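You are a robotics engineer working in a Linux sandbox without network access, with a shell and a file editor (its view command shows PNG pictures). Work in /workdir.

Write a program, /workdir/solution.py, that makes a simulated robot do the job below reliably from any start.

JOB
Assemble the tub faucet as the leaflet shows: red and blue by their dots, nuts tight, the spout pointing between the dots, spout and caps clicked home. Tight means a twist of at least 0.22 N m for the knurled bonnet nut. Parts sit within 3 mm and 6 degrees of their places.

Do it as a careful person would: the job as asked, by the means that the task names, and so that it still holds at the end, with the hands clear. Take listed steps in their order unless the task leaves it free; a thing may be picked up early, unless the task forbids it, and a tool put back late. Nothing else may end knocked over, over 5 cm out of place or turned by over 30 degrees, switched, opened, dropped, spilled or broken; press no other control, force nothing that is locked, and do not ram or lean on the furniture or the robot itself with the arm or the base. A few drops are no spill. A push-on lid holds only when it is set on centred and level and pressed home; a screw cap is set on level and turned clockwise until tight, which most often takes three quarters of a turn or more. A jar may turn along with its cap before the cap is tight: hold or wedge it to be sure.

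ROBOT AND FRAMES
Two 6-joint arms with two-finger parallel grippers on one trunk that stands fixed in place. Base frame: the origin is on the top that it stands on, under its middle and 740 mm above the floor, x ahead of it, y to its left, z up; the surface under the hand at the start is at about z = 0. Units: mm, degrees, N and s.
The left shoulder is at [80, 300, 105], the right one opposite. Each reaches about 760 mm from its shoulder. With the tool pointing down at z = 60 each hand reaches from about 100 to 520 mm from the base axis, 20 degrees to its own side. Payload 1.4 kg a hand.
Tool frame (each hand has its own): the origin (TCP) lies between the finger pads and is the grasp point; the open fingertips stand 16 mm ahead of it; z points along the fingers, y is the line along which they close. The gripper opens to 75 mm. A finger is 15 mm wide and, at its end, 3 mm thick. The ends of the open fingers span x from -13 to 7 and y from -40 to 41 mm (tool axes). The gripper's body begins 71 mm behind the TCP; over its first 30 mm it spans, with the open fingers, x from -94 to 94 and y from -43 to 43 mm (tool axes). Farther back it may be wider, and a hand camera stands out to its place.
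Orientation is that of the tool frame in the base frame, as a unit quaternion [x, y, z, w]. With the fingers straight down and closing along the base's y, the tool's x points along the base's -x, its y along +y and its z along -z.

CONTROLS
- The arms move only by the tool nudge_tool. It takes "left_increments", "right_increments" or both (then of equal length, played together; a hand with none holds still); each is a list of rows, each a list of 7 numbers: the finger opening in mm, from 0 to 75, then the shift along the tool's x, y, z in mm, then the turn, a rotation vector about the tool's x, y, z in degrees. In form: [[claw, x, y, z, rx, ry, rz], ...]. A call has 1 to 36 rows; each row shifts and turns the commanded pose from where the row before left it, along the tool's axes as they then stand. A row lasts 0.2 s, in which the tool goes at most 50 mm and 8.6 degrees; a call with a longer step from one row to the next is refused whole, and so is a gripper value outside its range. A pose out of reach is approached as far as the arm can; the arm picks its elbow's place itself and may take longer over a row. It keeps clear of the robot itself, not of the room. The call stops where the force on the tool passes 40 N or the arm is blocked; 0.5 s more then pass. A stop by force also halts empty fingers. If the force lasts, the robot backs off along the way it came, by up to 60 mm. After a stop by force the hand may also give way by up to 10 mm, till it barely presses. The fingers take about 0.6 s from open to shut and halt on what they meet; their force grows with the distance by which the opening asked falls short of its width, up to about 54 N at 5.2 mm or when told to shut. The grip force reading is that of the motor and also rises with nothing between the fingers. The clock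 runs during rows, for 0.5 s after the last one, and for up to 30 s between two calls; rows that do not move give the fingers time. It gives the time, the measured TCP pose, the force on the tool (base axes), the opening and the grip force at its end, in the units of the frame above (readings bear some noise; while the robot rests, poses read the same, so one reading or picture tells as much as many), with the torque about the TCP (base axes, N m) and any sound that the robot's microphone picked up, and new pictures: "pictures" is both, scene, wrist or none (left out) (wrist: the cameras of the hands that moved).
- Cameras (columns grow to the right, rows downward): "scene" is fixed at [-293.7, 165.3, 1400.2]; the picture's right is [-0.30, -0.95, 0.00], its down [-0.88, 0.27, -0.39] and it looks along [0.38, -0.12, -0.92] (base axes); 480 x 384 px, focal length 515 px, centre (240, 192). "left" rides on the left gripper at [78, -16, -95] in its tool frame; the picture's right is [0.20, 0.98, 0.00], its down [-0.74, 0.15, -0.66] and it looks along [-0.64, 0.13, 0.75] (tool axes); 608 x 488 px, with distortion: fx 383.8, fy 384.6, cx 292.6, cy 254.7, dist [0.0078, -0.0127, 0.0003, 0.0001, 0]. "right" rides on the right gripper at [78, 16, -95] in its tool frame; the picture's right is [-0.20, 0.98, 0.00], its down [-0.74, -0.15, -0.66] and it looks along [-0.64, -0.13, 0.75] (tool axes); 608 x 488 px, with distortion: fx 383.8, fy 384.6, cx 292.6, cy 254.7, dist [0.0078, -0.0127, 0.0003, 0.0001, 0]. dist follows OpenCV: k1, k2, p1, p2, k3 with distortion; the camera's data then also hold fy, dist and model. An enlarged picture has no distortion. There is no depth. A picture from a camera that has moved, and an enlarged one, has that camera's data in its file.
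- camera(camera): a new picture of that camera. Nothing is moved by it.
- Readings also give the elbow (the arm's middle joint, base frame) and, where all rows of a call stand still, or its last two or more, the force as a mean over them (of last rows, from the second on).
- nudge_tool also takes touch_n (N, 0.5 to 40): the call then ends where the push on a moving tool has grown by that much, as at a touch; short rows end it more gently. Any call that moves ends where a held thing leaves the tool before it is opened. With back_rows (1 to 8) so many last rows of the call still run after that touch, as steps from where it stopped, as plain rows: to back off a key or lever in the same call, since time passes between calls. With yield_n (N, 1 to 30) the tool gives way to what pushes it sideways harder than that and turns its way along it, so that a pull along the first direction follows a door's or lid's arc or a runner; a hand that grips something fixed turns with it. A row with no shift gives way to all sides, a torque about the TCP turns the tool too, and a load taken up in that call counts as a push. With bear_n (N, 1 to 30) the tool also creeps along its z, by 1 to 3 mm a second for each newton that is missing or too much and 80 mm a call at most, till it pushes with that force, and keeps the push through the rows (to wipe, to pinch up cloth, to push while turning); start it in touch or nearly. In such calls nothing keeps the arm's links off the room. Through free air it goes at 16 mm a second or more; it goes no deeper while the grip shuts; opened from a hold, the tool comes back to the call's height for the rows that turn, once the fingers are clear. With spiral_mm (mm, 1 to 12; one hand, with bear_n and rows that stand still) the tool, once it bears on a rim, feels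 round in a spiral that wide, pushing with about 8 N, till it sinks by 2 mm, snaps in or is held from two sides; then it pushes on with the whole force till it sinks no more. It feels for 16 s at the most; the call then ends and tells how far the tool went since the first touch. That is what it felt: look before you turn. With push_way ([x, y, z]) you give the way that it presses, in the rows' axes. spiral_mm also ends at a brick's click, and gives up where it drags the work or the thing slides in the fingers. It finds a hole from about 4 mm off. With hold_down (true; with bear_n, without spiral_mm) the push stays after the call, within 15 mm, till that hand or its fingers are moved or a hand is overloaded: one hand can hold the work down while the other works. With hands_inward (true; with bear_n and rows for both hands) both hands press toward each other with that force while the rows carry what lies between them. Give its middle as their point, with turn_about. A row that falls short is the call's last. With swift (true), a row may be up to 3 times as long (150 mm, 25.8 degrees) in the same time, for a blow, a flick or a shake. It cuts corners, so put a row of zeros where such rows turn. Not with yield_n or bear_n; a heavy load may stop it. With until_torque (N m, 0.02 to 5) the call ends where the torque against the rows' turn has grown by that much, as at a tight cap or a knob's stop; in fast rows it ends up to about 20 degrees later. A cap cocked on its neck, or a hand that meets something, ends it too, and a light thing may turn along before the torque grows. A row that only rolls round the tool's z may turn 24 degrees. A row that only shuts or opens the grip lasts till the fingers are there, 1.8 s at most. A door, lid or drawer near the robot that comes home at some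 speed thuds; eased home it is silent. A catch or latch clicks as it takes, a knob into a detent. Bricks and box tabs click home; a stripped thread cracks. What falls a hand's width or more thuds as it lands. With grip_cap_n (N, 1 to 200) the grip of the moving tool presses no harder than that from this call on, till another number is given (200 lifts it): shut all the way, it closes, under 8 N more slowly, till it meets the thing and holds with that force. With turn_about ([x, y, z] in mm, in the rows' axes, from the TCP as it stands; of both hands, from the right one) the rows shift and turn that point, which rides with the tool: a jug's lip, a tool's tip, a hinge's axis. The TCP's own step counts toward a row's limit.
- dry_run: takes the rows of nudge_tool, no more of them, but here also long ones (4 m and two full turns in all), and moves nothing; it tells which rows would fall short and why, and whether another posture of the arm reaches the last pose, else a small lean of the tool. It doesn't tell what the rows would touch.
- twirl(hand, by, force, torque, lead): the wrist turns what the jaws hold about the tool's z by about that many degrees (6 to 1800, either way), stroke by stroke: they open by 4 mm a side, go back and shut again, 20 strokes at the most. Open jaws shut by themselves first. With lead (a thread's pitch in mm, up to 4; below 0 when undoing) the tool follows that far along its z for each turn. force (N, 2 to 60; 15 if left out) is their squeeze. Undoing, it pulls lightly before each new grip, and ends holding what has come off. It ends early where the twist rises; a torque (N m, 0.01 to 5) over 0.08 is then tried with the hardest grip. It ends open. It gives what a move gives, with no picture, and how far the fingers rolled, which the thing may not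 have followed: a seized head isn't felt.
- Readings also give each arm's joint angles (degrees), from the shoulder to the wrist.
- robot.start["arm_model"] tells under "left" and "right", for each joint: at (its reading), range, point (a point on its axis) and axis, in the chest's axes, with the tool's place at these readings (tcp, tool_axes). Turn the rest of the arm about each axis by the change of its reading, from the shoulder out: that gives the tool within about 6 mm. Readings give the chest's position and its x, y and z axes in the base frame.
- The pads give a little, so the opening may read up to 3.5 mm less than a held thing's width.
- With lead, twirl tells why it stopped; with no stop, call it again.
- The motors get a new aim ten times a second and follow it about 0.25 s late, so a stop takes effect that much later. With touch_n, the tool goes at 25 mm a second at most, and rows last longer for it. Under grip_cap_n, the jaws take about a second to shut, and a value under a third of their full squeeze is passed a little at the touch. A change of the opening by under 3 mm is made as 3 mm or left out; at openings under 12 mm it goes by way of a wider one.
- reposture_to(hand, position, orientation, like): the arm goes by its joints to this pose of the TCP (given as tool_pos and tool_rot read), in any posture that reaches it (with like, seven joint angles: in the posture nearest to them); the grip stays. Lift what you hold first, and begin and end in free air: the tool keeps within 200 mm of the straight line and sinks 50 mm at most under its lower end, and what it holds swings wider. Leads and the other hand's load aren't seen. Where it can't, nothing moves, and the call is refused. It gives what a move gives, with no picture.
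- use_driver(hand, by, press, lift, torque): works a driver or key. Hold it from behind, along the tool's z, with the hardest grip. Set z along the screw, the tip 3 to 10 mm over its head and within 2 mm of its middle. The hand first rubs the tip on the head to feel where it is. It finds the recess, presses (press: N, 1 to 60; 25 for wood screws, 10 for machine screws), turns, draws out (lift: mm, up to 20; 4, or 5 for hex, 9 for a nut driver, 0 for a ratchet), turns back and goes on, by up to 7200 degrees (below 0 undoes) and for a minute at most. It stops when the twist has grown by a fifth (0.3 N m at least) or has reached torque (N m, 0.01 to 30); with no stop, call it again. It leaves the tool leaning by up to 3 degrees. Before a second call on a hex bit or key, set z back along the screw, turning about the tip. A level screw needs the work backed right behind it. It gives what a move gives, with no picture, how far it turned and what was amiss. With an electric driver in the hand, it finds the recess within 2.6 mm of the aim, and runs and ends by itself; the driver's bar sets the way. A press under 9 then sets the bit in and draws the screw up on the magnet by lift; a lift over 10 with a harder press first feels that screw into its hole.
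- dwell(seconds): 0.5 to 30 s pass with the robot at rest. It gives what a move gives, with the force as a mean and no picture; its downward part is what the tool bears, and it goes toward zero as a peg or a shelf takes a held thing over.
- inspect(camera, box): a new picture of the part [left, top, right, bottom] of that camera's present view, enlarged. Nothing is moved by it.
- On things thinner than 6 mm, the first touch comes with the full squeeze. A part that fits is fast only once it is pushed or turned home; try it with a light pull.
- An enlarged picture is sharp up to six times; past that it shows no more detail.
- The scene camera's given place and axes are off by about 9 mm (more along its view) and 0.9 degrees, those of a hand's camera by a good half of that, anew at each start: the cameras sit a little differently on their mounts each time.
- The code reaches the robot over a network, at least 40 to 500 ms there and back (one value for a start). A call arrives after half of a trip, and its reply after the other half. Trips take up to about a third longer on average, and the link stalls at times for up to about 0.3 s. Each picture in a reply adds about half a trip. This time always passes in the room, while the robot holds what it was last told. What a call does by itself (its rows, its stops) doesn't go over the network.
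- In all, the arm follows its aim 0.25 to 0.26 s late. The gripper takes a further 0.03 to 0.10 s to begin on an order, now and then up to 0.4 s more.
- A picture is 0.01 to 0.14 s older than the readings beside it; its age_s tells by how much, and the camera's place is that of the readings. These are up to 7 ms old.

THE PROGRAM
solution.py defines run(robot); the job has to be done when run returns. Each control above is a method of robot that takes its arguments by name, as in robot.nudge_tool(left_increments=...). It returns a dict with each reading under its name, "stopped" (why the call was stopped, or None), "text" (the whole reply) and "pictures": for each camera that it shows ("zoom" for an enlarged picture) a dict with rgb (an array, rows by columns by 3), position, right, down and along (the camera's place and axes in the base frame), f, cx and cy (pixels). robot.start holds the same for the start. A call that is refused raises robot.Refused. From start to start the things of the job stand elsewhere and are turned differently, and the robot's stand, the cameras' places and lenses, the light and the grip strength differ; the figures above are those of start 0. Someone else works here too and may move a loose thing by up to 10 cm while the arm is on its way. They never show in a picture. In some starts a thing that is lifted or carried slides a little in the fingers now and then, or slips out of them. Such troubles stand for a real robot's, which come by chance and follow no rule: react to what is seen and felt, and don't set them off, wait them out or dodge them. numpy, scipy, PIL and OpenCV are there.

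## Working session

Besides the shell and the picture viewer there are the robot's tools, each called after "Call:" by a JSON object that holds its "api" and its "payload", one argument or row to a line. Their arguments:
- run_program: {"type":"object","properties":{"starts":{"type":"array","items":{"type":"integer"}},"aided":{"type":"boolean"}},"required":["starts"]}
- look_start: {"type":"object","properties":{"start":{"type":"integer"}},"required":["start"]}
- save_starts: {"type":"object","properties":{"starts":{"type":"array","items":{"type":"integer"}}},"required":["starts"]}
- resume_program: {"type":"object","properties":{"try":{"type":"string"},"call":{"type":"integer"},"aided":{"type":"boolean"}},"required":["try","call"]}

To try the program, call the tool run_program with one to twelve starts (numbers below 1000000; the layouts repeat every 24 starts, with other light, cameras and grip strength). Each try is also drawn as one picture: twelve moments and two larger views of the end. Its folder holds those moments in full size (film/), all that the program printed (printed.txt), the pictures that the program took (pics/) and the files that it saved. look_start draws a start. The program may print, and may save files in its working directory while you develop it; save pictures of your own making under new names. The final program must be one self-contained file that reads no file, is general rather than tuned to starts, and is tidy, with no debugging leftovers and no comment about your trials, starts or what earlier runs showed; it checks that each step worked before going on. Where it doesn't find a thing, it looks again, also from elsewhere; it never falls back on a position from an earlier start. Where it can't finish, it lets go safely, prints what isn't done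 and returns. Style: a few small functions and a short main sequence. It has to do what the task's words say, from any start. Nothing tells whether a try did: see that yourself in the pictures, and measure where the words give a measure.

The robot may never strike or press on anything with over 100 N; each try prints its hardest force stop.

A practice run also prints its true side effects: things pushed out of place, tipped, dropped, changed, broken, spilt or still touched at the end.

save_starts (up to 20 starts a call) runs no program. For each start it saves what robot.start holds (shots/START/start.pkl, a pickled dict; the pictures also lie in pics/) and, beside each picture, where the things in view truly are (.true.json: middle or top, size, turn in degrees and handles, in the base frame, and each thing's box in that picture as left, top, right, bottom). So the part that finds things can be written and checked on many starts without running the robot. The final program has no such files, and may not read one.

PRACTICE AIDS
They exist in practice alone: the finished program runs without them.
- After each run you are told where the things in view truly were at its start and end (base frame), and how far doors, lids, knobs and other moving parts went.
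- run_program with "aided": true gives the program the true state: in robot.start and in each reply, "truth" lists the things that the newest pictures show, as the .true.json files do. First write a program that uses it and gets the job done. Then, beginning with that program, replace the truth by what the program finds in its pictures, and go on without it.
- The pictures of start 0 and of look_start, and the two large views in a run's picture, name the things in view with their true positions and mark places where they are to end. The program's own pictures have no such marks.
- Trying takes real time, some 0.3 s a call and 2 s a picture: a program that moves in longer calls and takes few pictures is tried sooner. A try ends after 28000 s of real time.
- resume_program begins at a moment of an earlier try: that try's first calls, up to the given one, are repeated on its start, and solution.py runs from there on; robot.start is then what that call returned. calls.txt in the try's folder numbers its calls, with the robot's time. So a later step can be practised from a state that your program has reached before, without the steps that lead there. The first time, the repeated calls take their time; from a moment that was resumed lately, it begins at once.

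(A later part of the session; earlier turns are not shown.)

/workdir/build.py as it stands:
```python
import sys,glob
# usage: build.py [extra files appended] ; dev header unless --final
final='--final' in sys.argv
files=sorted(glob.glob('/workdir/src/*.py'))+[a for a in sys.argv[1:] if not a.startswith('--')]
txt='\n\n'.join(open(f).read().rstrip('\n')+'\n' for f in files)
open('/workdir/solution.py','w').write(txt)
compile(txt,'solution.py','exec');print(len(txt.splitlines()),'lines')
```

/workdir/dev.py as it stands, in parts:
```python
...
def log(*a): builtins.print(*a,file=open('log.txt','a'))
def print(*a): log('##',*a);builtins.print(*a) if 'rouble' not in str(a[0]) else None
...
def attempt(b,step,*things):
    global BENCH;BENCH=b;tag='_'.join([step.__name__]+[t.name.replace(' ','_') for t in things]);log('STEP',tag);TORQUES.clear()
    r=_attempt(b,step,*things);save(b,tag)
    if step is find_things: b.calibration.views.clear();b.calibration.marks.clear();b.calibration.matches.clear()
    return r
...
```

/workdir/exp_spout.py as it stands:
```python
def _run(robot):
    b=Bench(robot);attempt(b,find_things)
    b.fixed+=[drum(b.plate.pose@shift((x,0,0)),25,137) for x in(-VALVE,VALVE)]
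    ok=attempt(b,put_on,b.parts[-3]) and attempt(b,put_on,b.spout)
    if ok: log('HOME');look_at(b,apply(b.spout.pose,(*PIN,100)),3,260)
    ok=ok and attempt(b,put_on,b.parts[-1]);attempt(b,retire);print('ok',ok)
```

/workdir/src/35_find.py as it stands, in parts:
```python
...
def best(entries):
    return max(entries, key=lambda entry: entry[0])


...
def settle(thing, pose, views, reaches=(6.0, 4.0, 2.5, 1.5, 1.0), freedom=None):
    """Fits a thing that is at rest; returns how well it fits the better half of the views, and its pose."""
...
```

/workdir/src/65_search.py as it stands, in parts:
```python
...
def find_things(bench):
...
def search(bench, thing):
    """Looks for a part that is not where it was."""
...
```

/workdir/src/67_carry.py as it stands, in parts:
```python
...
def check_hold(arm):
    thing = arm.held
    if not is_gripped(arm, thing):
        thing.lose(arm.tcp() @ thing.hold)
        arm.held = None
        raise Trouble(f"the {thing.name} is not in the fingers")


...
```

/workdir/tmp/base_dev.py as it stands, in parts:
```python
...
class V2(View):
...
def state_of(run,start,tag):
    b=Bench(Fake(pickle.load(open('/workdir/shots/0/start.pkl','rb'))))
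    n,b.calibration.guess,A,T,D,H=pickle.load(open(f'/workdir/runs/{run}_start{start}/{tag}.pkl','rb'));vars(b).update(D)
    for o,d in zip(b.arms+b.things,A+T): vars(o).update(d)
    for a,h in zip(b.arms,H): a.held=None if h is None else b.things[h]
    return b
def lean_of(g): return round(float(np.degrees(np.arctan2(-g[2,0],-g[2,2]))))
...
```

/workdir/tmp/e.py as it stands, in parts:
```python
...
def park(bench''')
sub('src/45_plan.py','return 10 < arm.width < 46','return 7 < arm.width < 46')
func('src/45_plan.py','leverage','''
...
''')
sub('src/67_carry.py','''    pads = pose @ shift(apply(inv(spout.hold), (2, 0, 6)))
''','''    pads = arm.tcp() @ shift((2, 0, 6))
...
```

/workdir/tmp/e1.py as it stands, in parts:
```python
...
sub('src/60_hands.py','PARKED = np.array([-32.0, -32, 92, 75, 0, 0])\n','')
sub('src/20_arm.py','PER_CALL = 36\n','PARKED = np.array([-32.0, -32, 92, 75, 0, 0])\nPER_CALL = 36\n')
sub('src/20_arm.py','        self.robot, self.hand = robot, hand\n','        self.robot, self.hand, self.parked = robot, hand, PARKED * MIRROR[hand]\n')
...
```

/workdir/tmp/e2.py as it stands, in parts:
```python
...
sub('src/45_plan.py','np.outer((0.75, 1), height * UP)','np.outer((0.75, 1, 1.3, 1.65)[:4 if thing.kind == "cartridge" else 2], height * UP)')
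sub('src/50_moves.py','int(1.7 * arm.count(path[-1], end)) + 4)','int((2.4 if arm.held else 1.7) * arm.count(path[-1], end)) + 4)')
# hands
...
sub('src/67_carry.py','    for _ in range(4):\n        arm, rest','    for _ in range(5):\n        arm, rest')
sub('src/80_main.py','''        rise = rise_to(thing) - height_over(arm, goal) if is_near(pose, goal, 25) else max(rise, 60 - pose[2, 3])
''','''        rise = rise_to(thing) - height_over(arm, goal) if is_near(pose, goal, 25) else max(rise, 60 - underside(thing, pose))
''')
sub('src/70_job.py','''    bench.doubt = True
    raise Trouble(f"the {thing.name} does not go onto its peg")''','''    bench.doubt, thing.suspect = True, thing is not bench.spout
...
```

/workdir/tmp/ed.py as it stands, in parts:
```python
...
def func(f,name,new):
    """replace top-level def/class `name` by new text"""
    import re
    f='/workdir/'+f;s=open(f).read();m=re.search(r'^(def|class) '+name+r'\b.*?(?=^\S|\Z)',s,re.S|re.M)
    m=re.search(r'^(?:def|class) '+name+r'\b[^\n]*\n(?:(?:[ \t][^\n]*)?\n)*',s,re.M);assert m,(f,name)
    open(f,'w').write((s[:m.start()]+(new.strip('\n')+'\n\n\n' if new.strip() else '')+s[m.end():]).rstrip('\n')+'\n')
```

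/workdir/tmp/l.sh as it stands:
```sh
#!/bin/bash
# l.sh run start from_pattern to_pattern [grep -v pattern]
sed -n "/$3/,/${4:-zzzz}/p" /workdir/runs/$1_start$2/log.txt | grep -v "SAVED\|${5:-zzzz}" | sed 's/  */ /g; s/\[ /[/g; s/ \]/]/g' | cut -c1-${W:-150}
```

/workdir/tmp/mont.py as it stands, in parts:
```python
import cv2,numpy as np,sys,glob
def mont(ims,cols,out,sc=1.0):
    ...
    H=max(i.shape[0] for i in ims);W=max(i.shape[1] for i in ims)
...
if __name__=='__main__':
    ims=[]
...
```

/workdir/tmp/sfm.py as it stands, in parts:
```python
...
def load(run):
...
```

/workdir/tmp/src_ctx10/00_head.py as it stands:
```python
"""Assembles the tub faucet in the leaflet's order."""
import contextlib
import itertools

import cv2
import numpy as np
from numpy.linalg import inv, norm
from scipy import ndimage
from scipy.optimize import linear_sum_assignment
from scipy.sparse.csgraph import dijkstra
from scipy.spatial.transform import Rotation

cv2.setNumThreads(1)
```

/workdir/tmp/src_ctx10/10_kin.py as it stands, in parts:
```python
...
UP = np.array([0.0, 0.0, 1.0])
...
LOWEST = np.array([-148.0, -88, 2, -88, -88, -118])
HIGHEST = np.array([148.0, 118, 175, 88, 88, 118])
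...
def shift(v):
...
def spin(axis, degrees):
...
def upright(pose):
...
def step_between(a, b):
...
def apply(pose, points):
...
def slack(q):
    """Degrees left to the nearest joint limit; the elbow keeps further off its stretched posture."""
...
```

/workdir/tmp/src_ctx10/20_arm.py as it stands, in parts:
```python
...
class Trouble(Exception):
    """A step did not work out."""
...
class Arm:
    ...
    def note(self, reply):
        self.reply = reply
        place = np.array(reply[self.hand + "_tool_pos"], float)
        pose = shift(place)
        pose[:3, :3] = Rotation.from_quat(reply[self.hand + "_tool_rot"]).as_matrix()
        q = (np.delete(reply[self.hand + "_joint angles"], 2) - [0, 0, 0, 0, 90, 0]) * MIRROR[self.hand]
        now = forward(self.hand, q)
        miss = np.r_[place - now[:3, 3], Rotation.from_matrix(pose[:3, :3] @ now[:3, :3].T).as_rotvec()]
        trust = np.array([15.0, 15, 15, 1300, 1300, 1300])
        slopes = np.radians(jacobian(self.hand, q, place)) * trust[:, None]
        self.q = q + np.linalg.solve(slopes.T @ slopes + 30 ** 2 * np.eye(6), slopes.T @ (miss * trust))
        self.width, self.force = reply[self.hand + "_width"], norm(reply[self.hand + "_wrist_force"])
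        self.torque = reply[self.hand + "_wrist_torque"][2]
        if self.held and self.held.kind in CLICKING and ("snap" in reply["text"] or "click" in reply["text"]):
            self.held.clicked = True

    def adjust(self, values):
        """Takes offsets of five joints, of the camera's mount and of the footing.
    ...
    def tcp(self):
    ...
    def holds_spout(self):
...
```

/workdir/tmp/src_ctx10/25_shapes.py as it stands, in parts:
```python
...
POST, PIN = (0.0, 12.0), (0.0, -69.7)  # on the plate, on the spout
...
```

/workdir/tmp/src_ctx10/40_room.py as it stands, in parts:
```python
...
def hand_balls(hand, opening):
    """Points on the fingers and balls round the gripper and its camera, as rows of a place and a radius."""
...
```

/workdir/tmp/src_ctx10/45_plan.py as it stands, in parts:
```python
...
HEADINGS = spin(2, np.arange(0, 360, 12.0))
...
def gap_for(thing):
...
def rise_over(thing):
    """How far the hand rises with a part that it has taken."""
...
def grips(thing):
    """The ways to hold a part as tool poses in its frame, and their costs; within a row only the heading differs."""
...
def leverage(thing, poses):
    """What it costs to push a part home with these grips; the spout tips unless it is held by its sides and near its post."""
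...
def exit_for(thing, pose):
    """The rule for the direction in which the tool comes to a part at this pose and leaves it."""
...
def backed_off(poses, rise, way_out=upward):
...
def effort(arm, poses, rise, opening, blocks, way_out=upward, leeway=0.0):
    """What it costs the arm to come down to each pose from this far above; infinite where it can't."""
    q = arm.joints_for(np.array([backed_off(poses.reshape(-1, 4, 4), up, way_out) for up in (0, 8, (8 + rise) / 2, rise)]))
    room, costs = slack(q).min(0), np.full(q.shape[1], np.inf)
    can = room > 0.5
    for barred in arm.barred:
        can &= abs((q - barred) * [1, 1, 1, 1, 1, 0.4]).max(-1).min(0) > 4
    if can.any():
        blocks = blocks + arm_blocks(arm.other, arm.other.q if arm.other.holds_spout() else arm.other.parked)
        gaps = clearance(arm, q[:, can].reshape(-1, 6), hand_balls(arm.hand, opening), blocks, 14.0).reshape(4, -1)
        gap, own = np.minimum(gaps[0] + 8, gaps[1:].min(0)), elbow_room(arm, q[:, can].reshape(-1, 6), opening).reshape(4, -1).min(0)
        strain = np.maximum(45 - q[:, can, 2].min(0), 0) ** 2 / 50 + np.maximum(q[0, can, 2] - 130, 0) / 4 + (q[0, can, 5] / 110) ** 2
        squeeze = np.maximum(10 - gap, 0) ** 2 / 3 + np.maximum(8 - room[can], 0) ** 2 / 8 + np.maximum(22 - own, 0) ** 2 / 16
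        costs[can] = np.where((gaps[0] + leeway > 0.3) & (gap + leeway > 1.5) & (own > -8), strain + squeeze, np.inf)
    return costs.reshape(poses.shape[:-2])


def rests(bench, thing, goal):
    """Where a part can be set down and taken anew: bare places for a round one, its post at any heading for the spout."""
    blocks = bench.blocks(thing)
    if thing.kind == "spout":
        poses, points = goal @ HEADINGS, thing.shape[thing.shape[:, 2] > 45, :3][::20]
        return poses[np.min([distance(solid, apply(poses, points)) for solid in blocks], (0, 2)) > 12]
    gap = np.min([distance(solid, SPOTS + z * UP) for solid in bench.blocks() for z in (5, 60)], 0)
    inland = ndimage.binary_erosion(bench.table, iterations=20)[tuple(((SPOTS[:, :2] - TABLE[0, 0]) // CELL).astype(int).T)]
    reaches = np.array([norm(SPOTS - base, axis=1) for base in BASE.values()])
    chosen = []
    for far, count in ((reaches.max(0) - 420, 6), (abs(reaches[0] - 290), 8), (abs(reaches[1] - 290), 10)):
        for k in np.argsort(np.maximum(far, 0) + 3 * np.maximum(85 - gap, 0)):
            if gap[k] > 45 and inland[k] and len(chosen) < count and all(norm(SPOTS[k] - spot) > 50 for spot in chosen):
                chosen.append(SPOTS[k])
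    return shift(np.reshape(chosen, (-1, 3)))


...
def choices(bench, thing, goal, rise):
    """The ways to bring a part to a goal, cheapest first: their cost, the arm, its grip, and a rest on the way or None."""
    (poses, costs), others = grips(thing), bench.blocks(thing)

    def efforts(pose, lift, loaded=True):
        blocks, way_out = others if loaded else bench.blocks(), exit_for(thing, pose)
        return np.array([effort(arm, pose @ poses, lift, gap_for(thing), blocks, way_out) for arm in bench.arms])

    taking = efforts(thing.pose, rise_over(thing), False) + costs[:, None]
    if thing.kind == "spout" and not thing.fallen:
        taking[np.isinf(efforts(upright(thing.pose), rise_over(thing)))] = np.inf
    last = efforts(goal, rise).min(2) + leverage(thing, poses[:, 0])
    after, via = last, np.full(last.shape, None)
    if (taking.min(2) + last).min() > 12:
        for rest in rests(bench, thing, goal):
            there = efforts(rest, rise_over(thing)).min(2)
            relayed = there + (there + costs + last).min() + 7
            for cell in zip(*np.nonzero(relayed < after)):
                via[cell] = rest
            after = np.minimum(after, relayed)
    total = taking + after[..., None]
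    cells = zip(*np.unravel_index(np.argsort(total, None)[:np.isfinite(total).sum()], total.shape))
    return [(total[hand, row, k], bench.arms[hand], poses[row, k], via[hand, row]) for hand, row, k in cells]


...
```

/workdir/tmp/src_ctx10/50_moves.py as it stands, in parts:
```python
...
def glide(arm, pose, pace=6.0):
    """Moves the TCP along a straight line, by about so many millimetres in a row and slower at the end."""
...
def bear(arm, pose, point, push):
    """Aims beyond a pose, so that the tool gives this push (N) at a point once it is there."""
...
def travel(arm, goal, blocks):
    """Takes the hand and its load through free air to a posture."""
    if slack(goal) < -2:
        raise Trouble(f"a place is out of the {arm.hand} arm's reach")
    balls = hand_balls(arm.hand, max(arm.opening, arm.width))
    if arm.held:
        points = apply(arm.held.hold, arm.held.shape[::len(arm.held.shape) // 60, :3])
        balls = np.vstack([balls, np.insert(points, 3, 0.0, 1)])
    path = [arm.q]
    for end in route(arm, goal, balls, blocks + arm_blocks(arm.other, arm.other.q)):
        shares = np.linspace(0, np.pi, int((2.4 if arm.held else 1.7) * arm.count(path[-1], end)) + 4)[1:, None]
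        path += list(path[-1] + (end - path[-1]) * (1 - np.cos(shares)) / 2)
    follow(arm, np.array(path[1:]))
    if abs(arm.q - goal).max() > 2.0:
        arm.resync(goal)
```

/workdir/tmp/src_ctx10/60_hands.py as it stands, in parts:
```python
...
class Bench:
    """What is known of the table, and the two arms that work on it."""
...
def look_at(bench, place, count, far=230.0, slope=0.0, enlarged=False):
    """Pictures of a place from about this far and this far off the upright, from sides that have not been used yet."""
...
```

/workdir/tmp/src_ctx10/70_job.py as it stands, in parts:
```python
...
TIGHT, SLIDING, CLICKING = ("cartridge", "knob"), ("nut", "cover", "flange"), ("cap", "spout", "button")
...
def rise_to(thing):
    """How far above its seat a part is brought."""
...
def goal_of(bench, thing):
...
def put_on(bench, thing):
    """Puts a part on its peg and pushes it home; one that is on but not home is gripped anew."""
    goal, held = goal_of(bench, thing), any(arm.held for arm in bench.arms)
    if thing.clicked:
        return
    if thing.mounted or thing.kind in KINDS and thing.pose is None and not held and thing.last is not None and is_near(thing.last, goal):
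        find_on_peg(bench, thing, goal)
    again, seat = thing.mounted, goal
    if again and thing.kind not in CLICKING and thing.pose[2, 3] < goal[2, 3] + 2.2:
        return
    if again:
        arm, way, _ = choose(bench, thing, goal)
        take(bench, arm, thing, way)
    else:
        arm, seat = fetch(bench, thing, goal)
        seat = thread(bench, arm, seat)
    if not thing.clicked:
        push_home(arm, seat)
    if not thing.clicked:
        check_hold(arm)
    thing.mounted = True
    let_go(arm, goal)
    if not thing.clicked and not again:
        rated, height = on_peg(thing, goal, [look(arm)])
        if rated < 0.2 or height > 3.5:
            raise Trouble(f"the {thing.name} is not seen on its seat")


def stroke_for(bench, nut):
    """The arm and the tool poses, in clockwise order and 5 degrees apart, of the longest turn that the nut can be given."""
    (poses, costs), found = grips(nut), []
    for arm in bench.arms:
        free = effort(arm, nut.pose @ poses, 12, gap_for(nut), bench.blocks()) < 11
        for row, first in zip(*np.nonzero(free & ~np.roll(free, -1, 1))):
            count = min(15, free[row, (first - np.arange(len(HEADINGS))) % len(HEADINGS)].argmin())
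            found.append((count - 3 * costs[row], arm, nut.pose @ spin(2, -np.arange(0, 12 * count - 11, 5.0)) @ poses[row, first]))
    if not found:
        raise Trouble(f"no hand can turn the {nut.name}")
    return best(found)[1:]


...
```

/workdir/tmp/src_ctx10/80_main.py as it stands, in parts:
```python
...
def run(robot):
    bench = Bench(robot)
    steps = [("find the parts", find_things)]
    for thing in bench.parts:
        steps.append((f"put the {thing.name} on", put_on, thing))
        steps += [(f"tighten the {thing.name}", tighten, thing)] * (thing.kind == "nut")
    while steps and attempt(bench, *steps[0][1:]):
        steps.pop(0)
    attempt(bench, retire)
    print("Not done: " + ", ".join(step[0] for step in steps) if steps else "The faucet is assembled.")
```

```bash
cd /workdir; grep -n "^LOWEST\|^HIGHEST" src/*.py; cat > tmp/m3.py <<'E'
exec(open('/workdir/tmp/base_dev.py').read())
for s in (4,0,1,6,21,20,71):
  b=state_of('039',s,'put_on_flange');sp=b.spout;goal=goal_of(b,sp)
  for x in b.arms: x.q=x.aim=x.parked
  o=[a.offsets.copy() for a in b.arms]
  out=[]
  for d4 in (-4,0,4):
    for a in b.arms: v=np.zeros(17);v[2]=d4;a.adjust(v)
    t=time.time();C=choices(b,sp,goal,rise_to(sp))
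    out.append((d4,len(C),C and (round(C[0][0],1),C[0][1].hand[0],round(np.degrees(np.arccos(-C[0][2][2,2]))),C[0][3] is not None)))
  print(s,o[0][3].round(1),out,round(time.time()-t,1))
E
python3 tmp/m3.py
```

```text
src/10_kin.py:8:LOWEST = np.array([-148.0, -88, 2, -88, -88, -118])
src/10_kin.py:9:HIGHEST = np.array([148.0, 118, 175, 88, 88, 118])
4 -0.2 [(-4, 0, []), (0, 54, (np.float64(14.8), 'l', 16, True)), (4, 59, (np.float64(9.3), 'l', 8, True))] 0.8
0 1.6 [(-4, 0, []), (0, 63, (np.float64(12.2), 'l', 8, True)), (4, 64, (np.float64(8.6), 'l', 8, True))] 0.9
1 1.1 [(-4, 0, []), (0, 52, (np.float64(10.2), 'l', 8, True)), (4, 2, (np.float64(6.5), 'l', 0, False))] 0.2
6 0.6 [(-4, 0, []), (0, 13, (np.float64(15.1), 'l', 16, True)), (4, 23, (np.float64(9.6), 'l', 8, True))] 0.7
21 0.4 [(-4, 0, []), (0, 15, (np.float64(12.3), 'l', 8, True)), (4, 44, (np.float64(9.1), 'l', 8, True))] 0.9
20 1.7 [(-4, 6, (np.float64(11.8), 'r', 52, False)), (0, 6, (np.float64(11.3), 'r', 52, False)), (4, 6, (np.float64(11.4), 'r', 52, False))] 0.1
71 1.4 [(-4, 4, (np.float64(32.5), 'l', 88, True)), (0, 6, (np.float64(30.6), 'l', 88, True)), (4, 7, (np.float64(26.5), 'l', 76, True))] 0.5
```

```bash
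cd /workdir; cat > tmp/m4.py <<'E'
exec(open('/workdir/tmp/base_dev.py').read())
O=[]
for f in sorted(glob.glob('/workdir/runs/03[0-9]_start*/find_things.pkl')):
    n,g,A,T,D,H=pickle.load(open(f,'rb'))
    O.append((f[14:26],np.array(g)))
pickle.dump(O,open('/workdir/tmp/guesses.pkl','wb'))
G=np.array([o[1] for o in O]);print(G.shape)
G=G.reshape(len(G),2,-1)
for h in (0,1): print(np.percentile(G[:,h,:5],[0,5,25,50,75,95,100],axis=0).T)
print([ (o[0],o[1].reshape(2,-1)[0,:5]) for o in O if o[0].startswith('039_start4')])
E
python3 tmp/m4.py
```

```text
(78, 34)
[[-1.67 -1.16 -0.09  0.5   1.03  2.02  2.17]
 [-1.04 -0.66 -0.23  0.21  0.55  0.81  1.04]
 [-1.49 -1.38 -0.39  0.16  0.63  0.97  1.45]
 [-1.77 -1.62 -0.54  0.33  0.88  1.28  1.63]
 [-1.68 -1.42 -0.86 -0.19  1.08  1.79  2.51]]
[[-1.25 -1.05 -0.57  0.15  1.2   2.89  3.84]
 [-1.6  -0.79 -0.21  0.27  0.94  1.73  2.2 ]
 [-1.98 -1.86 -0.93 -0.69  0.2   1.23  1.49]
 [-1.34 -1.09 -0.59 -0.02  0.62  1.53  2.48]
 [-2.29 -1.92 -0.85 -0.07  0.28  1.38  2.73]]
[('039_start4/f', array([-0.26,  0.06, -0.07,  0.92,  0.65]))]
```

```bash
cd /workdir; cat > tmp/m5.py <<'E'
exec(open('/workdir/tmp/base_dev.py').read())
def table(b):
  thing=b.spout;goal=goal_of(b,thing)
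  for x in b.arms: x.q=x.aim=x.parked
  (poses, costs), others = grips(thing), b.blocks(thing)
  def efforts(pose, lift, loaded=True):
        blocks, way_out = others if loaded else b.blocks(), exit_for(thing, pose)
        return np.array([effort(arm, pose @ poses, lift, gap_for(thing), blocks, way_out) for arm in b.arms])
  taking=(efforts(thing.pose,rise_over(thing),False)+costs[:,None]).min(2)
  last=efforts(goal,rise_to(thing)).min(2)+leverage(thing,poses[:,0])
  nm=lambda k:(k[0],poses[k[1],0,1:3,3].round().tolist(),lean_of(inv(poses[k[1],0]).T*1) if 0 else round(np.degrees(np.arctan2(poses[k[1],0,1,2],-poses[k[1],0,2,2]))),round(poses[k[1],0,0,1]))
  print('taking',[(nm(tuple(map(int,k))),round(taking[tuple(k)])) for k in np.argwhere(np.isfinite(taking))][:0],np.isfinite(taking).sum(1),'last',np.isfinite(last).sum(1))
  for rest in rests(b,thing,goal):
    there=efforts(rest,rise_over(thing)).min(2);y=np.degrees(np.arctan2((inv(goal)@rest)[1,0],(inv(goal)@rest)[0,0]))
    A,B=taking+there,there+costs+last
    print(round(y),'first',np.isfinite(A).sum(1),A.min().round(1),'second',np.isfinite(B).sum(1),B.min().round(1))
table(state_of('039',4,'put_on_flange'))
E
python3 tmp/m5.py
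```

```text
taking [] [65  0] last [41 37]
0 first [0 0] inf second [41 37] 1.0
12 first [1 0] 8.8 second [40 37] 1.4
24 first [0 0] inf second [31 37] 1.6
36 first [0 0] inf second [ 0 37] 1.6
48 first [0 0] inf second [ 0 37] 1.6
120 first [53  0] 0.6 second [0 0] inf
132 first [54  0] 0.6 second [0 0] inf
144 first [54  0] 0.7 second [0 0] inf
156 first [53  0] 0.7 second [0 0] inf
168 first [53  0] 0.7 second [0 0] inf
180 first [47  0] 0.8 second [0 0] inf
-168 first [22  0] 1.2 second [0 0] inf
-156 first [3 0] 4.7 second [0 0] inf
-144 first [0 0] inf second [0 0] inf
-132 first [0 0] inf second [0 0] inf
-120 first [0 0] inf second [8 0] 2.9
-48 first [0 0] inf second [41  0] 0.8
-36 first [0 0] inf second [41  0] 0.8
-24 first [0 0] inf second [41 27] 0.9
-12 first [0 0] inf second [41 36] 0.9
```

```bash
cd /workdir; python3 - <<'E'
import sys;sys.path.insert(0,'/workdir/tmp');from ed import *
sub('src/45_plan.py',"""    last = efforts(goal, rise).min(2) + leverage(thing, poses[:, 0])
    after, via = last, np.full(last.shape, None)
    if (taking.min(2) + last).min() > 12:
        for rest in rests(bench, thing, goal):
            there = efforts(rest, rise_over(thing)).min(2)
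            relayed = there + (there + costs + last).min() + 7
""","""    after = efforts(goal, rise).min(2) + leverage(thing, poses[:, 0])
    via = np.full(after.shape, None)
    if (taking.min(2) + after).min() > 12:
        for rest, there in 2 * [(rest, efforts(rest, rise_over(thing)).min(2)) for rest in rests(bench, thing, goal)]:
            relayed = there + (there + costs + after).min() + 7
""")
sub('src/45_plan.py',"""    room, costs = slack(q).min(0), np.full(q.shape[1], np.inf)
    can = room > 0.5
""","""    room, costs = np.minimum(slack(q[:-1]).min(0), slack(q[-1]) + 1.5), np.full(q.shape[1], np.inf)
    can = room + leeway / 2 > 0.5
""")
sub('src/50_moves.py',"""    if slack(goal) < -2:
        raise Trouble(f"a place is out of the {arm.hand} arm's reach")
    balls = hand_balls(arm.hand, max(arm.opening, arm.width))
""","""    if slack(goal) < -7:
        raise Trouble(f"a place is out of the {arm.hand} arm's reach")
    goal, balls = np.clip(goal, LOWEST, HIGHEST), hand_balls(arm.hand, max(arm.opening, arm.width))
""")
E
cat > tmp/m6.py <<'E'
exec(open('/workdir/tmp/base_dev.py').read())
G=[g for n,g in pickle.load(open('/workdir/tmp/guesses.pkl','rb'))][::8]
for s in (4,0,1,6,21,20,71):
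  b=state_of('039',s,'put_on_flange');sp=b.spout;goal=goal_of(b,sp)
  for x in b.arms: x.q=x.aim=x.parked
  out=[]
  for g in [b.calibration.guess]+G:
    for a,v in zip(b.arms,np.reshape(g,(2,-1))): a.adjust(v)
    t=time.time();C=choices(b,sp,goal,rise_to(sp))
    out.append(f"{len(C)}:"+(f"{C[0][0]:.0f}{C[0][1].hand[0]}{round(np.degrees(np.arccos(-C[0][2][2,2])))}"+('' if C[0][3] is None else '>%d'%round(np.degrees(np.arctan2(*(inv(goal)@C[0][3])[1::-1,0])))) if C else '-'))
  print(s,*out)
E
python3 tmp/m6.py
```

```text
4 57:14l0>12 55:15l16>120 56:12l16>120 55:12l16>120 57:13l0>12 56:14l0>12 57:11l16>120 57:10l16>120 57:11l16>120 52:11l16>120 57:13l0>12
0 63:9l8>-48 63:12l8>-48 62:10l8>-120 60:10l8>-120 63:10l8>120 63:11l8>-48 63:10l8>-48 63:9l8>-120 63:9l8>-120 58:9l16>-120 63:10l8>-48
1 2:7l0 53:10l8>120 53:9l8>120 53:9l8>120 56:9l16>48 53:10l8>120 56:9l8>120 53:8l8>120 54:9l8>120 48:9l16>120 55:10l16>48
6 61:15l16>-120 63:14l8>-120 61:15l16>-120 60:15l16>-120 64:12l8>-120 64:12l8>-120 64:12l8>-120 63:14l8>-120 64:12l8>-120 0:- 61:14l16>-120
21 64:11l8>-120 63:11l8>-120 65:12l8>-120 63:12l8>-120 63:10l8>-120 64:11l8>-120 66:11l8>-120 62:11l8>-120 64:11l8>-120 60:16l8>132 64:11l8>-120
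20 6:11r52 6:11r52 8:11r52 7:11r52 7:11r52 76:11l32>-48 6:12r52 7:11r52 6:11r52 7:11r52 8:11r52
71 6:31l88>-12 5:31l88>-12 5:31l88>-12 4:31l88>-12 6:31l88>-12 6:31l88>-12 6:30l88>-12 5:31l88>-12 5:31l88>-12 5:30l88>-12 5:31l88>-12
```

```bash
cd /workdir; sed -i 's/^table(state_of.*//' tmp/m5.py; cat > tmp/m7.py <<'E'
exec(open('/workdir/tmp/m5.py').read())
G=[g for n,g in pickle.load(open('/workdir/tmp/guesses.pkl','rb'))][::8]
b=state_of('039',6,'put_on_flange');g=G[8];print(g.reshape(2,-1)[:,:5])
for a,v in zip(b.arms,np.reshape(g,(2,-1))): a.adjust(v)
table(b)
E
python3 tmp/m7.py
```

```text
[[ 0.05  0.63 -1.44  1.24 -1.08]
 [ 3.23  0.3  -0.87  0.15 -1.94]]
taking [] [60  0] last [46  2]
0 first [0 0] inf second [46  2] 0.3
12 first [0 0] inf second [46  2] 0.3
24 first [0 0] inf second [46  2] 0.4
36 first [0 0] inf second [46  2] 0.5
48 first [0 0] inf second [41  2] 0.9
120 first [40  0] 0.9 second [0 0] inf
132 first [50  0] 0.8 second [0 0] inf
144 first [57  0] 0.7 second [0 0] inf
156 first [58  0] 0.7 second [0 0] inf
168 first [58  0] 0.7 second [0 0] inf
180 first [58  0] 0.7 second [0 0] inf
-168 first [58  0] 0.7 second [0 0] inf
-156 first [57  0] 0.7 second [0 0] inf
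-144 first [54  0] 0.8 second [0 0] inf
-132 first [34  0] 0.9 second [0 0] inf
-120 first [10  0] 1.0 second [0 0] inf
-48 first [0 0] inf second [46  0] 0.5
-36 first [0 0] inf second [46  0] 0.4
-24 first [0 0] inf second [46  0] 0.3
-12 first [0 0] inf second [46  0] 0.3
```

```bash
cd /workdir; python3 - <<'E'
import sys;sys.path.insert(0,'/workdir/tmp');from ed import *
sub('src/45_plan.py',"poses, points = goal @ HEADINGS, thing.shape","poses, points = goal @ spin(2, np.arange(0, 360, 6.0)), thing.shape")
E
cat > tmp/m6.py <<'E'
exec(open('/workdir/tmp/base_dev.py').read())
G=[g for n,g in pickle.load(open('/workdir/tmp/guesses.pkl','rb'))][::8]
D={}
for d in sorted(glob.glob('/workdir/runs/03[0367]_start*/put_on_flange.pkl')): D[int(d.split('start')[1].split('/')[0])%24]=d
for s in sorted(D):
  d=D[s];b=state_of(d[14:17],d.split('start')[1].split('/')[0],'put_on_flange');sp=b.spout;goal=goal_of(b,sp)
  for x in b.arms: x.q=x.aim=x.parked
  out=[]
  for g in G[2:]:
    for a,v in zip(b.arms,np.reshape(g,(2,-1))): a.adjust(v)
    t=time.time();C=choices(b,sp,goal,rise_to(sp))
    out.append(f"{len(C)}:"+(f"{C[0][0]:.0f}{C[0][1].hand[0]}{round(np.degrees(np.arccos(-C[0][2][2,2])))}"+('' if C[0][3] is None else '>%d'%round(np.degrees(np.arctan2(*(inv(goal)@C[0][3])[1::-1,0])))) if C else '-'))
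  print(s,*out)
E
time python3 tmp/m6.py
```

```text
0 60:9l16>-108 63:9l8>-60 63:10l8>-60 63:8l8>-60 63:8l8>-108 63:8l8>-108 58:9l16>-108 62:9l8>-108
1 59:9l8>108 62:9l8>108 59:8l8>108 62:8l8>108 60:8l8>108 61:8l8>108 54:9l16>108 61:8l8>108
2 22:0l8 24:0l8 24:0l8 24:0l8 24:0l8 24:0l8 22:0l8 24:0l8
3 16:1l16 17:1l16 16:1l16 18:1l16 17:1l16 17:1l16 14:2l24 17:1l16
4 55:10l16>108 57:10l16>108 56:10l16>108 57:10l16>108 57:9l16>108 57:9l16>108 52:9l16>108 57:10l16>108
5 22:0l8 24:0l8 24:0l8 24:0l8 24:0l8 24:0l8 21:1l8 24:0l8
6 61:13l16>-108 64:10l8>-108 64:11l8>-108 64:10l8>-108 63:12l16>-108 64:10l8>-108 59:26l16>-114 61:12l16>-108
7 19:1l16 19:1l16 20:1l16 19:1l16 19:1l16 19:1l16 19:1l16 19:1l16
8 0:- 0:- 0:- 0:- 0:- 0:- 0:- 0:-
9 22:0l8 23:0l8 23:0l8 24:0l8 22:0l8 23:0l8 20:1l8 22:0l8
10 6:1l8 7:1l8 7:1l8 7:1l8 6:1l8 7:1l8 2:3l16 6:1l8
11 5:2l16 9:1l16 9:1l16 9:1l16 9:1l16 9:1l16 2:4l16 7:1l16
12 19:1l16 20:1l16 20:1l16 20:1l16 19:1l16 20:1l16 19:1l16 19:1l16
13 12:4l32 12:2l24 11:2l24 12:2l24 11:3l24 12:2l24 10:3l24 12:4l32
14 3:5l10 2:5l20 1:6l20 3:4l20 2:6l20 3:5l20 1:7l10 2:5l20
15 6:2l16 9:1l16 9:1l16 9:1l16 9:1l16 9:1l16 3:5l16 7:1l16
16 21:1l16 24:0l8 24:0l8 24:0l8 22:0l8 24:0l8 21:1l16 21:1l8
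17 17:1l16 19:1l16 17:1l16 18:1l16 18:1l16 17:1l16 15:2l24 18:1l16
18 8:6l42 8:6l42 8:7l42 8:6l42 8:6l42 8:6l42 6:11l52 8:6l42
19 19:1l16 19:1l16 20:1l16 19:1l16 19:1l16 19:1l16 19:1l16 19:1l16
20 8:11r52 7:11r52 76:10l32>-42 7:12r52 8:11r52 6:11r52 7:11r52 8:11r52
21 64:10l8>-108 64:9l8>-108 65:9l8>-108 66:9l8>-108 63:9l8>-108 64:9l8>-108 59:14l8>-108 64:9l8>-108
22 23:0l8 25:0l8 23:0l8 24:0l8 23:0l8 24:0l8 20:1l16 24:0l8
23 5:30l88>-18 6:29l88>-18 7:29l88>-18 6:29l88>-18 5:30l88>-18 6:29l88>-18 5:29l88>-18 5:29l88>-18
real	2m14.383s
user	2m8.735s
sys	0m1.389s
```

```bash
cd /workdir; cat > tmp/m8.py <<'E'
exec(open('/workdir/tmp/base_dev.py').read())
import re
for s in (104,0,1,20,23,71,76,6,21):
    b=state_of('039',s,'put_on_spout');sp=b.spout;goal=goal_of(b,sp)
    L=open(f'/workdir/runs/039_start{s}/log.txt').read();n=int(re.search(r'HOME\n.*?\[(\d+)\] looked',L,re.S)[1])
    V=[V2(f) for f in sorted(glob.glob(f'/workdir/runs/039_start{s}/views/{n:04d}_look*'))]
    t=[t for t in V[0].truth if t['name']=='arched spout'][0]
    t0=time.time();R=[settle(sp,g,V,(3,2,1.5,1),(1.5,1.5,1,0,0,2)) for g in goal@spin(2,np.arange(0,360,3.))]
    yaw=lambda P:round((np.degrees(np.arctan2(P[1,0],P[0,0]))-t['yaw']+180)%360-180,1)
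    R.sort(key=lambda r:-r[0]);o=[r for r in R if abs(yaw(r[1])-yaw(R[0][1]))>3][0]
    print(s,len(V),'goal err',yaw(goal),'best',round(R[0][0],2),yaw(R[0][1]),'rival',round(o[0],2),yaw(o[1]),'step',step_between(goal,R[0][1]),round(time.time()-t0,1))
E
python3 tmp/m8.py
```

```text
104 3 goal err 0.1 best 0.32 -0.1 rival 0.2 5.8 step [ 0.08  1.03  0.53  0.    0.   -0.11] 7.1
0 3 goal err -0.5 best 0.37 -0.1 rival 0.21 5.1 step [-0.39  0.02  0.84  0.    0.    0.41] 7.5
1 3 goal err 0.8 best 0.45 0.8 rival 0.31 4.1 step [-0.45 -0.15  0.52  0.    0.    0.01] 7.6
20 3 goal err 1.7 best 0.33 1.8 rival 0.17 -3.9 step [-1.17  0.38  0.06  0.    0.    0.1 ] 7.6
23 3 goal err -0.9 best 0.27 -0.7 rival 0.14 5.0 step [ 0.15 -0.29  0.74  0.    0.    0.21] 7.2
71 3 goal err 16.9 best 0.14 7.7 rival 0.14 -16.1 step [ 0.09  0.13  0.19  0.    0.   -9.2 ] 7.6
76 3 goal err -0.7 best 0.41 -0.2 rival 0.24 -3.8 step [ 0.24 -0.47  1.1   0.    0.    0.52] 7.5
6 3 goal err 0.6 best 0.42 0.4 rival 0.24 4.2 step [-0.54 -0.59 -0.41  0.    0.   -0.25] 7.0
21 3 goal err 0.3 best 0.4 -0.0 rival 0.19 5.7 step [ 0.52 -0.97 -0.25  0.    0.   -0.33] 7.1
```

```bash
cd /workdir; python3 - <<'E'
import sys;sys.path.insert(0,'/workdir/tmp');from ed import *
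sub('src/20_arm.py',"""        if self.held and self.held.kind in CLICKING and ("snap" in reply["text"] or "click" in reply["text"]):
            self.held.clicked = True
""","""        sounds = re.findall(r"\\b(?:snap|click|pop)", reply["text"]) if self.held else []
        if sounds and self.held.kind in CLICKING:
            self.held.clicked = sounds[-1] != "pop"
""")
sub('src/00_head.py',"import itertools\n","import itertools\nimport re\n")
func('src/67_carry.py','lift','''def pull_off(arm):
    """Pulls ever harder at a part that has clicked home the wrong way, unless the plate comes along."""
    thing, pose = arm.held, arm.tcp()
    for force in range(8, 40, 3):
        if thing.clicked and arm.tcp()[2, 3] < pose[2, 3] + 12:
            bear(arm, shift(2 * UP) @ pose, thing.hold[:3, 3], force * UP)
    if thing.clicked:
        glide(arm, pose)
        raise Trouble(f"the {thing.name} does not come off")


def lift(arm):
    """Lifts a part that has just been taken; the spout is first set upright, or it would jam on its peg."""
    thing, pose = arm.held, arm.tcp() @ arm.held.hold
    if arm.holds_spout() and not thing.fallen:
        pose = upright(pose)
        glide(arm, shift(3 * UP) @ pose @ inv(thing.hold))
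        pull_off(arm)
    glide(arm, backed_off(pose @ inv(thing.hold), rise_over(thing), exit_for(thing, pose)), 8)
    thing.covered = False
    check_hold(arm)
''')
sub('src/70_job.py',"""    if thing.clicked:
        return
    if thing.mounted or""","""    if thing.clicked and thing.mounted:
        return
    if thing.mounted or""")
sub('src/70_job.py',"""def stroke_for(""",'''def put_spout_on(bench, spout):
    """Puts the spout on, and looks from above which way it points; if that is wrong, it has to come off again."""
    put_on(bench, spout)
    goal = goal_of(bench, spout)
    views = look_at(bench, apply(goal, (*PIN, 100)), 3, 260)
    guesses = goal @ spin(2, np.arange(0, 360, 3.0))
    rated, pose = best([settle(spout, guess, views, (3, 2, 1.5, 1), (1.5, 1.5, 1, 0, 0, 2)) for guess in guesses])
    turn = step_between(goal, pose)[5] * (rated > 0.22)
    spout.pose, spout.mounted = goal @ spin(2, turn), abs(turn) < 5
    if not spout.mounted:
        raise Trouble("the spout does not point between the dots")


def stroke_for(''')
sub('src/80_main.py',"""put the {thing.name} on", put_on, thing))""","""put the {thing.name} on", put_spout_on if thing is bench.spout else put_on, thing))""")
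E
grep -n "clicked" src/*.py | cut -c1-190; grep -h "heard" runs/03*_start*/log.txt | sed 's/.*heard/heard/' | sort | uniq -c | sort -rn | head
```

```text
src/20_arm.py:59:            self.held.clicked = sounds[-1] != "pop"
src/35_find.py:23:        self.mounted = self.clicked = self.doubted = self.suspect = self.covered = self.fallen = False
src/67_carry.py:118:    """Pulls ever harder at a part that has clicked home the wrong way, unless the plate comes along."""
src/67_carry.py:121:        if thing.clicked and arm.tcp()[2, 3] < pose[2, 3] + 12:
src/67_carry.py:123:    if thing.clicked:
src/70_job.py:111:        if depth_in(arm, seat) > 3.5 or thing.clicked or (force > 7 and depth_in(arm, seat) < 1):
src/70_job.py:114:    if arm.force > 14 and not thing.clicked:
src/70_job.py:116:    if arm.holds_spout() and depth_in(arm, seat) > 3.5 and not thing.clicked:
src/70_job.py:118:    return thing.clicked or depth_in(arm, seat) > 3.5 and not is_beside(arm, seat)
src/70_job.py:150:        if thing.clicked or firm and (thing.kind in SLIDING or firm > 2 or height < -3):
src/70_job.py:185:    if thing.clicked and thing.mounted:
src/70_job.py:198:    if not thing.clicked:
src/70_job.py:200:    if not thing.clicked:
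src/70_job.py:204:    if not thing.clicked and not again:
src/80_main.py:9:    if thing and not thing.clicked and not is_gripped(arm, thing):
src/80_main.py:14:        thing.mounted = thing.clicked or thing.kind not in CLICKING and is_near(pose, goal, 10) and depth_in(arm, goal) > 3.5
src/80_main.py:16:            return let_go(arm, shift(max(height_over(arm, goal), 0) * (not thing.clicked) * UP) @ goal)
    163 heard: snap']
     10 heard: thud']
      1 heard: thud, thud', 'stopped in row 16 (right hand): the held thing left the tool; the commanded pose is now the measured one']
      1 heard: thud', 'stopped in row 6 (left hand): the held thing left the tool; the commanded pose is now the measured one']
      1 heard: thud', 'stopped in row 22 (right hand): the held thing left the tool; the commanded pose is now the measured one']
      1 heard: thud', 'stopped in row 17 (right hand): the held thing left the tool; the commanded pose is now the measured one']
      1 heard: thud', 'stopped in row 12 (right hand): the held thing left the tool; the commanded pose is now the measured one']
      1 heard: pop']
```

```bash
cd /workdir; cat > exp_x.py <<'E'
def _run(robot):
    global goal_of
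    b=Bench(robot);attempt(b,find_things)
    ok=attempt(b,put_on,b.parts[-3]);g=goal_of
    goal_of=lambda b,t:g(b,t)@spin(2,9)
    ok=ok and attempt(b,put_on,b.spout);goal_of=g
    ok=ok and attempt(b,put_spout_on,b.spout) and attempt(b,put_on,b.parts[-1]);attempt(b,retire);print('ok',ok)
E
sed -i 's/ and attempt(b,put_on,b.spout)$/ and attempt(b,put_spout_on,b.spout)/; /HOME/d' exp_spout.py; cat exp_spout.py
python3 build.py dev.py exp_x.py; W=200 tmp/l.sh 037 69 "STEP put_on_red_cover" "STEP put_on_red_knob" "bear\|inspect" | grep -n -A12 -m1 "trouble" | head -60
```

```text
def _run(robot):
    b=Bench(robot);attempt(b,find_things)
    b.fixed+=[drum(b.plate.pose@shift((x,0,0)),25,137) for x in(-VALVE,VALVE)]
    ok=attempt(b,put_on,b.parts[-3]) and attempt(b,put_spout_on,b.spout)
    ok=ok and attempt(b,put_on,b.parts[-1]);attempt(b,retire);print('ok',ok)
2358 lines
13:## trouble: the blue cover is no longer where it was
14- [478] looked at [528.5 -156.9 0.] ['r289', 'r294', 'r288']
15- [491] looked at [545.3 -218.7 20.2] ['r289', 'r288', 'r290', 'r291']
16- examine 0.5 (array([548.2, -222.8, 17.3]), 0.0) truth ([546.0, -223.0, 21.0], [0.0, 41.0], 0, -42.0)
17- found cov .50/2 
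18- plan blue cover right lean 16.0 at [548.2 -222.8 -3.2] relay (array([350., -60.]), -53.3)
19- [494] settle 0.06 moved [-0. 1.9 0.1] 0.0 err [2.2 2.1 -3.6] yaw -40.8 -42.0
20-## trouble: the blue cover is no longer where it was
21- [502] looked at [548.2 -222.8 0.] ['r291', 'r371', 'r287']
22- [515] looked at [546.9 -221.3 19.5] ['r290', 'r289', 'r290', 'r289']
23- examine 0.5 (array([547.9, -222.5, 17.2]), 0.0) truth ([546.0, -223.0, 21.0], [0.0, 41.0], 0, -42.0)
24- found cov .50/2 
25- plan blue cover right lean 16.0 at [547.9 -222.5 -3.3] relay (array([350., -60.]), -53.3)
```

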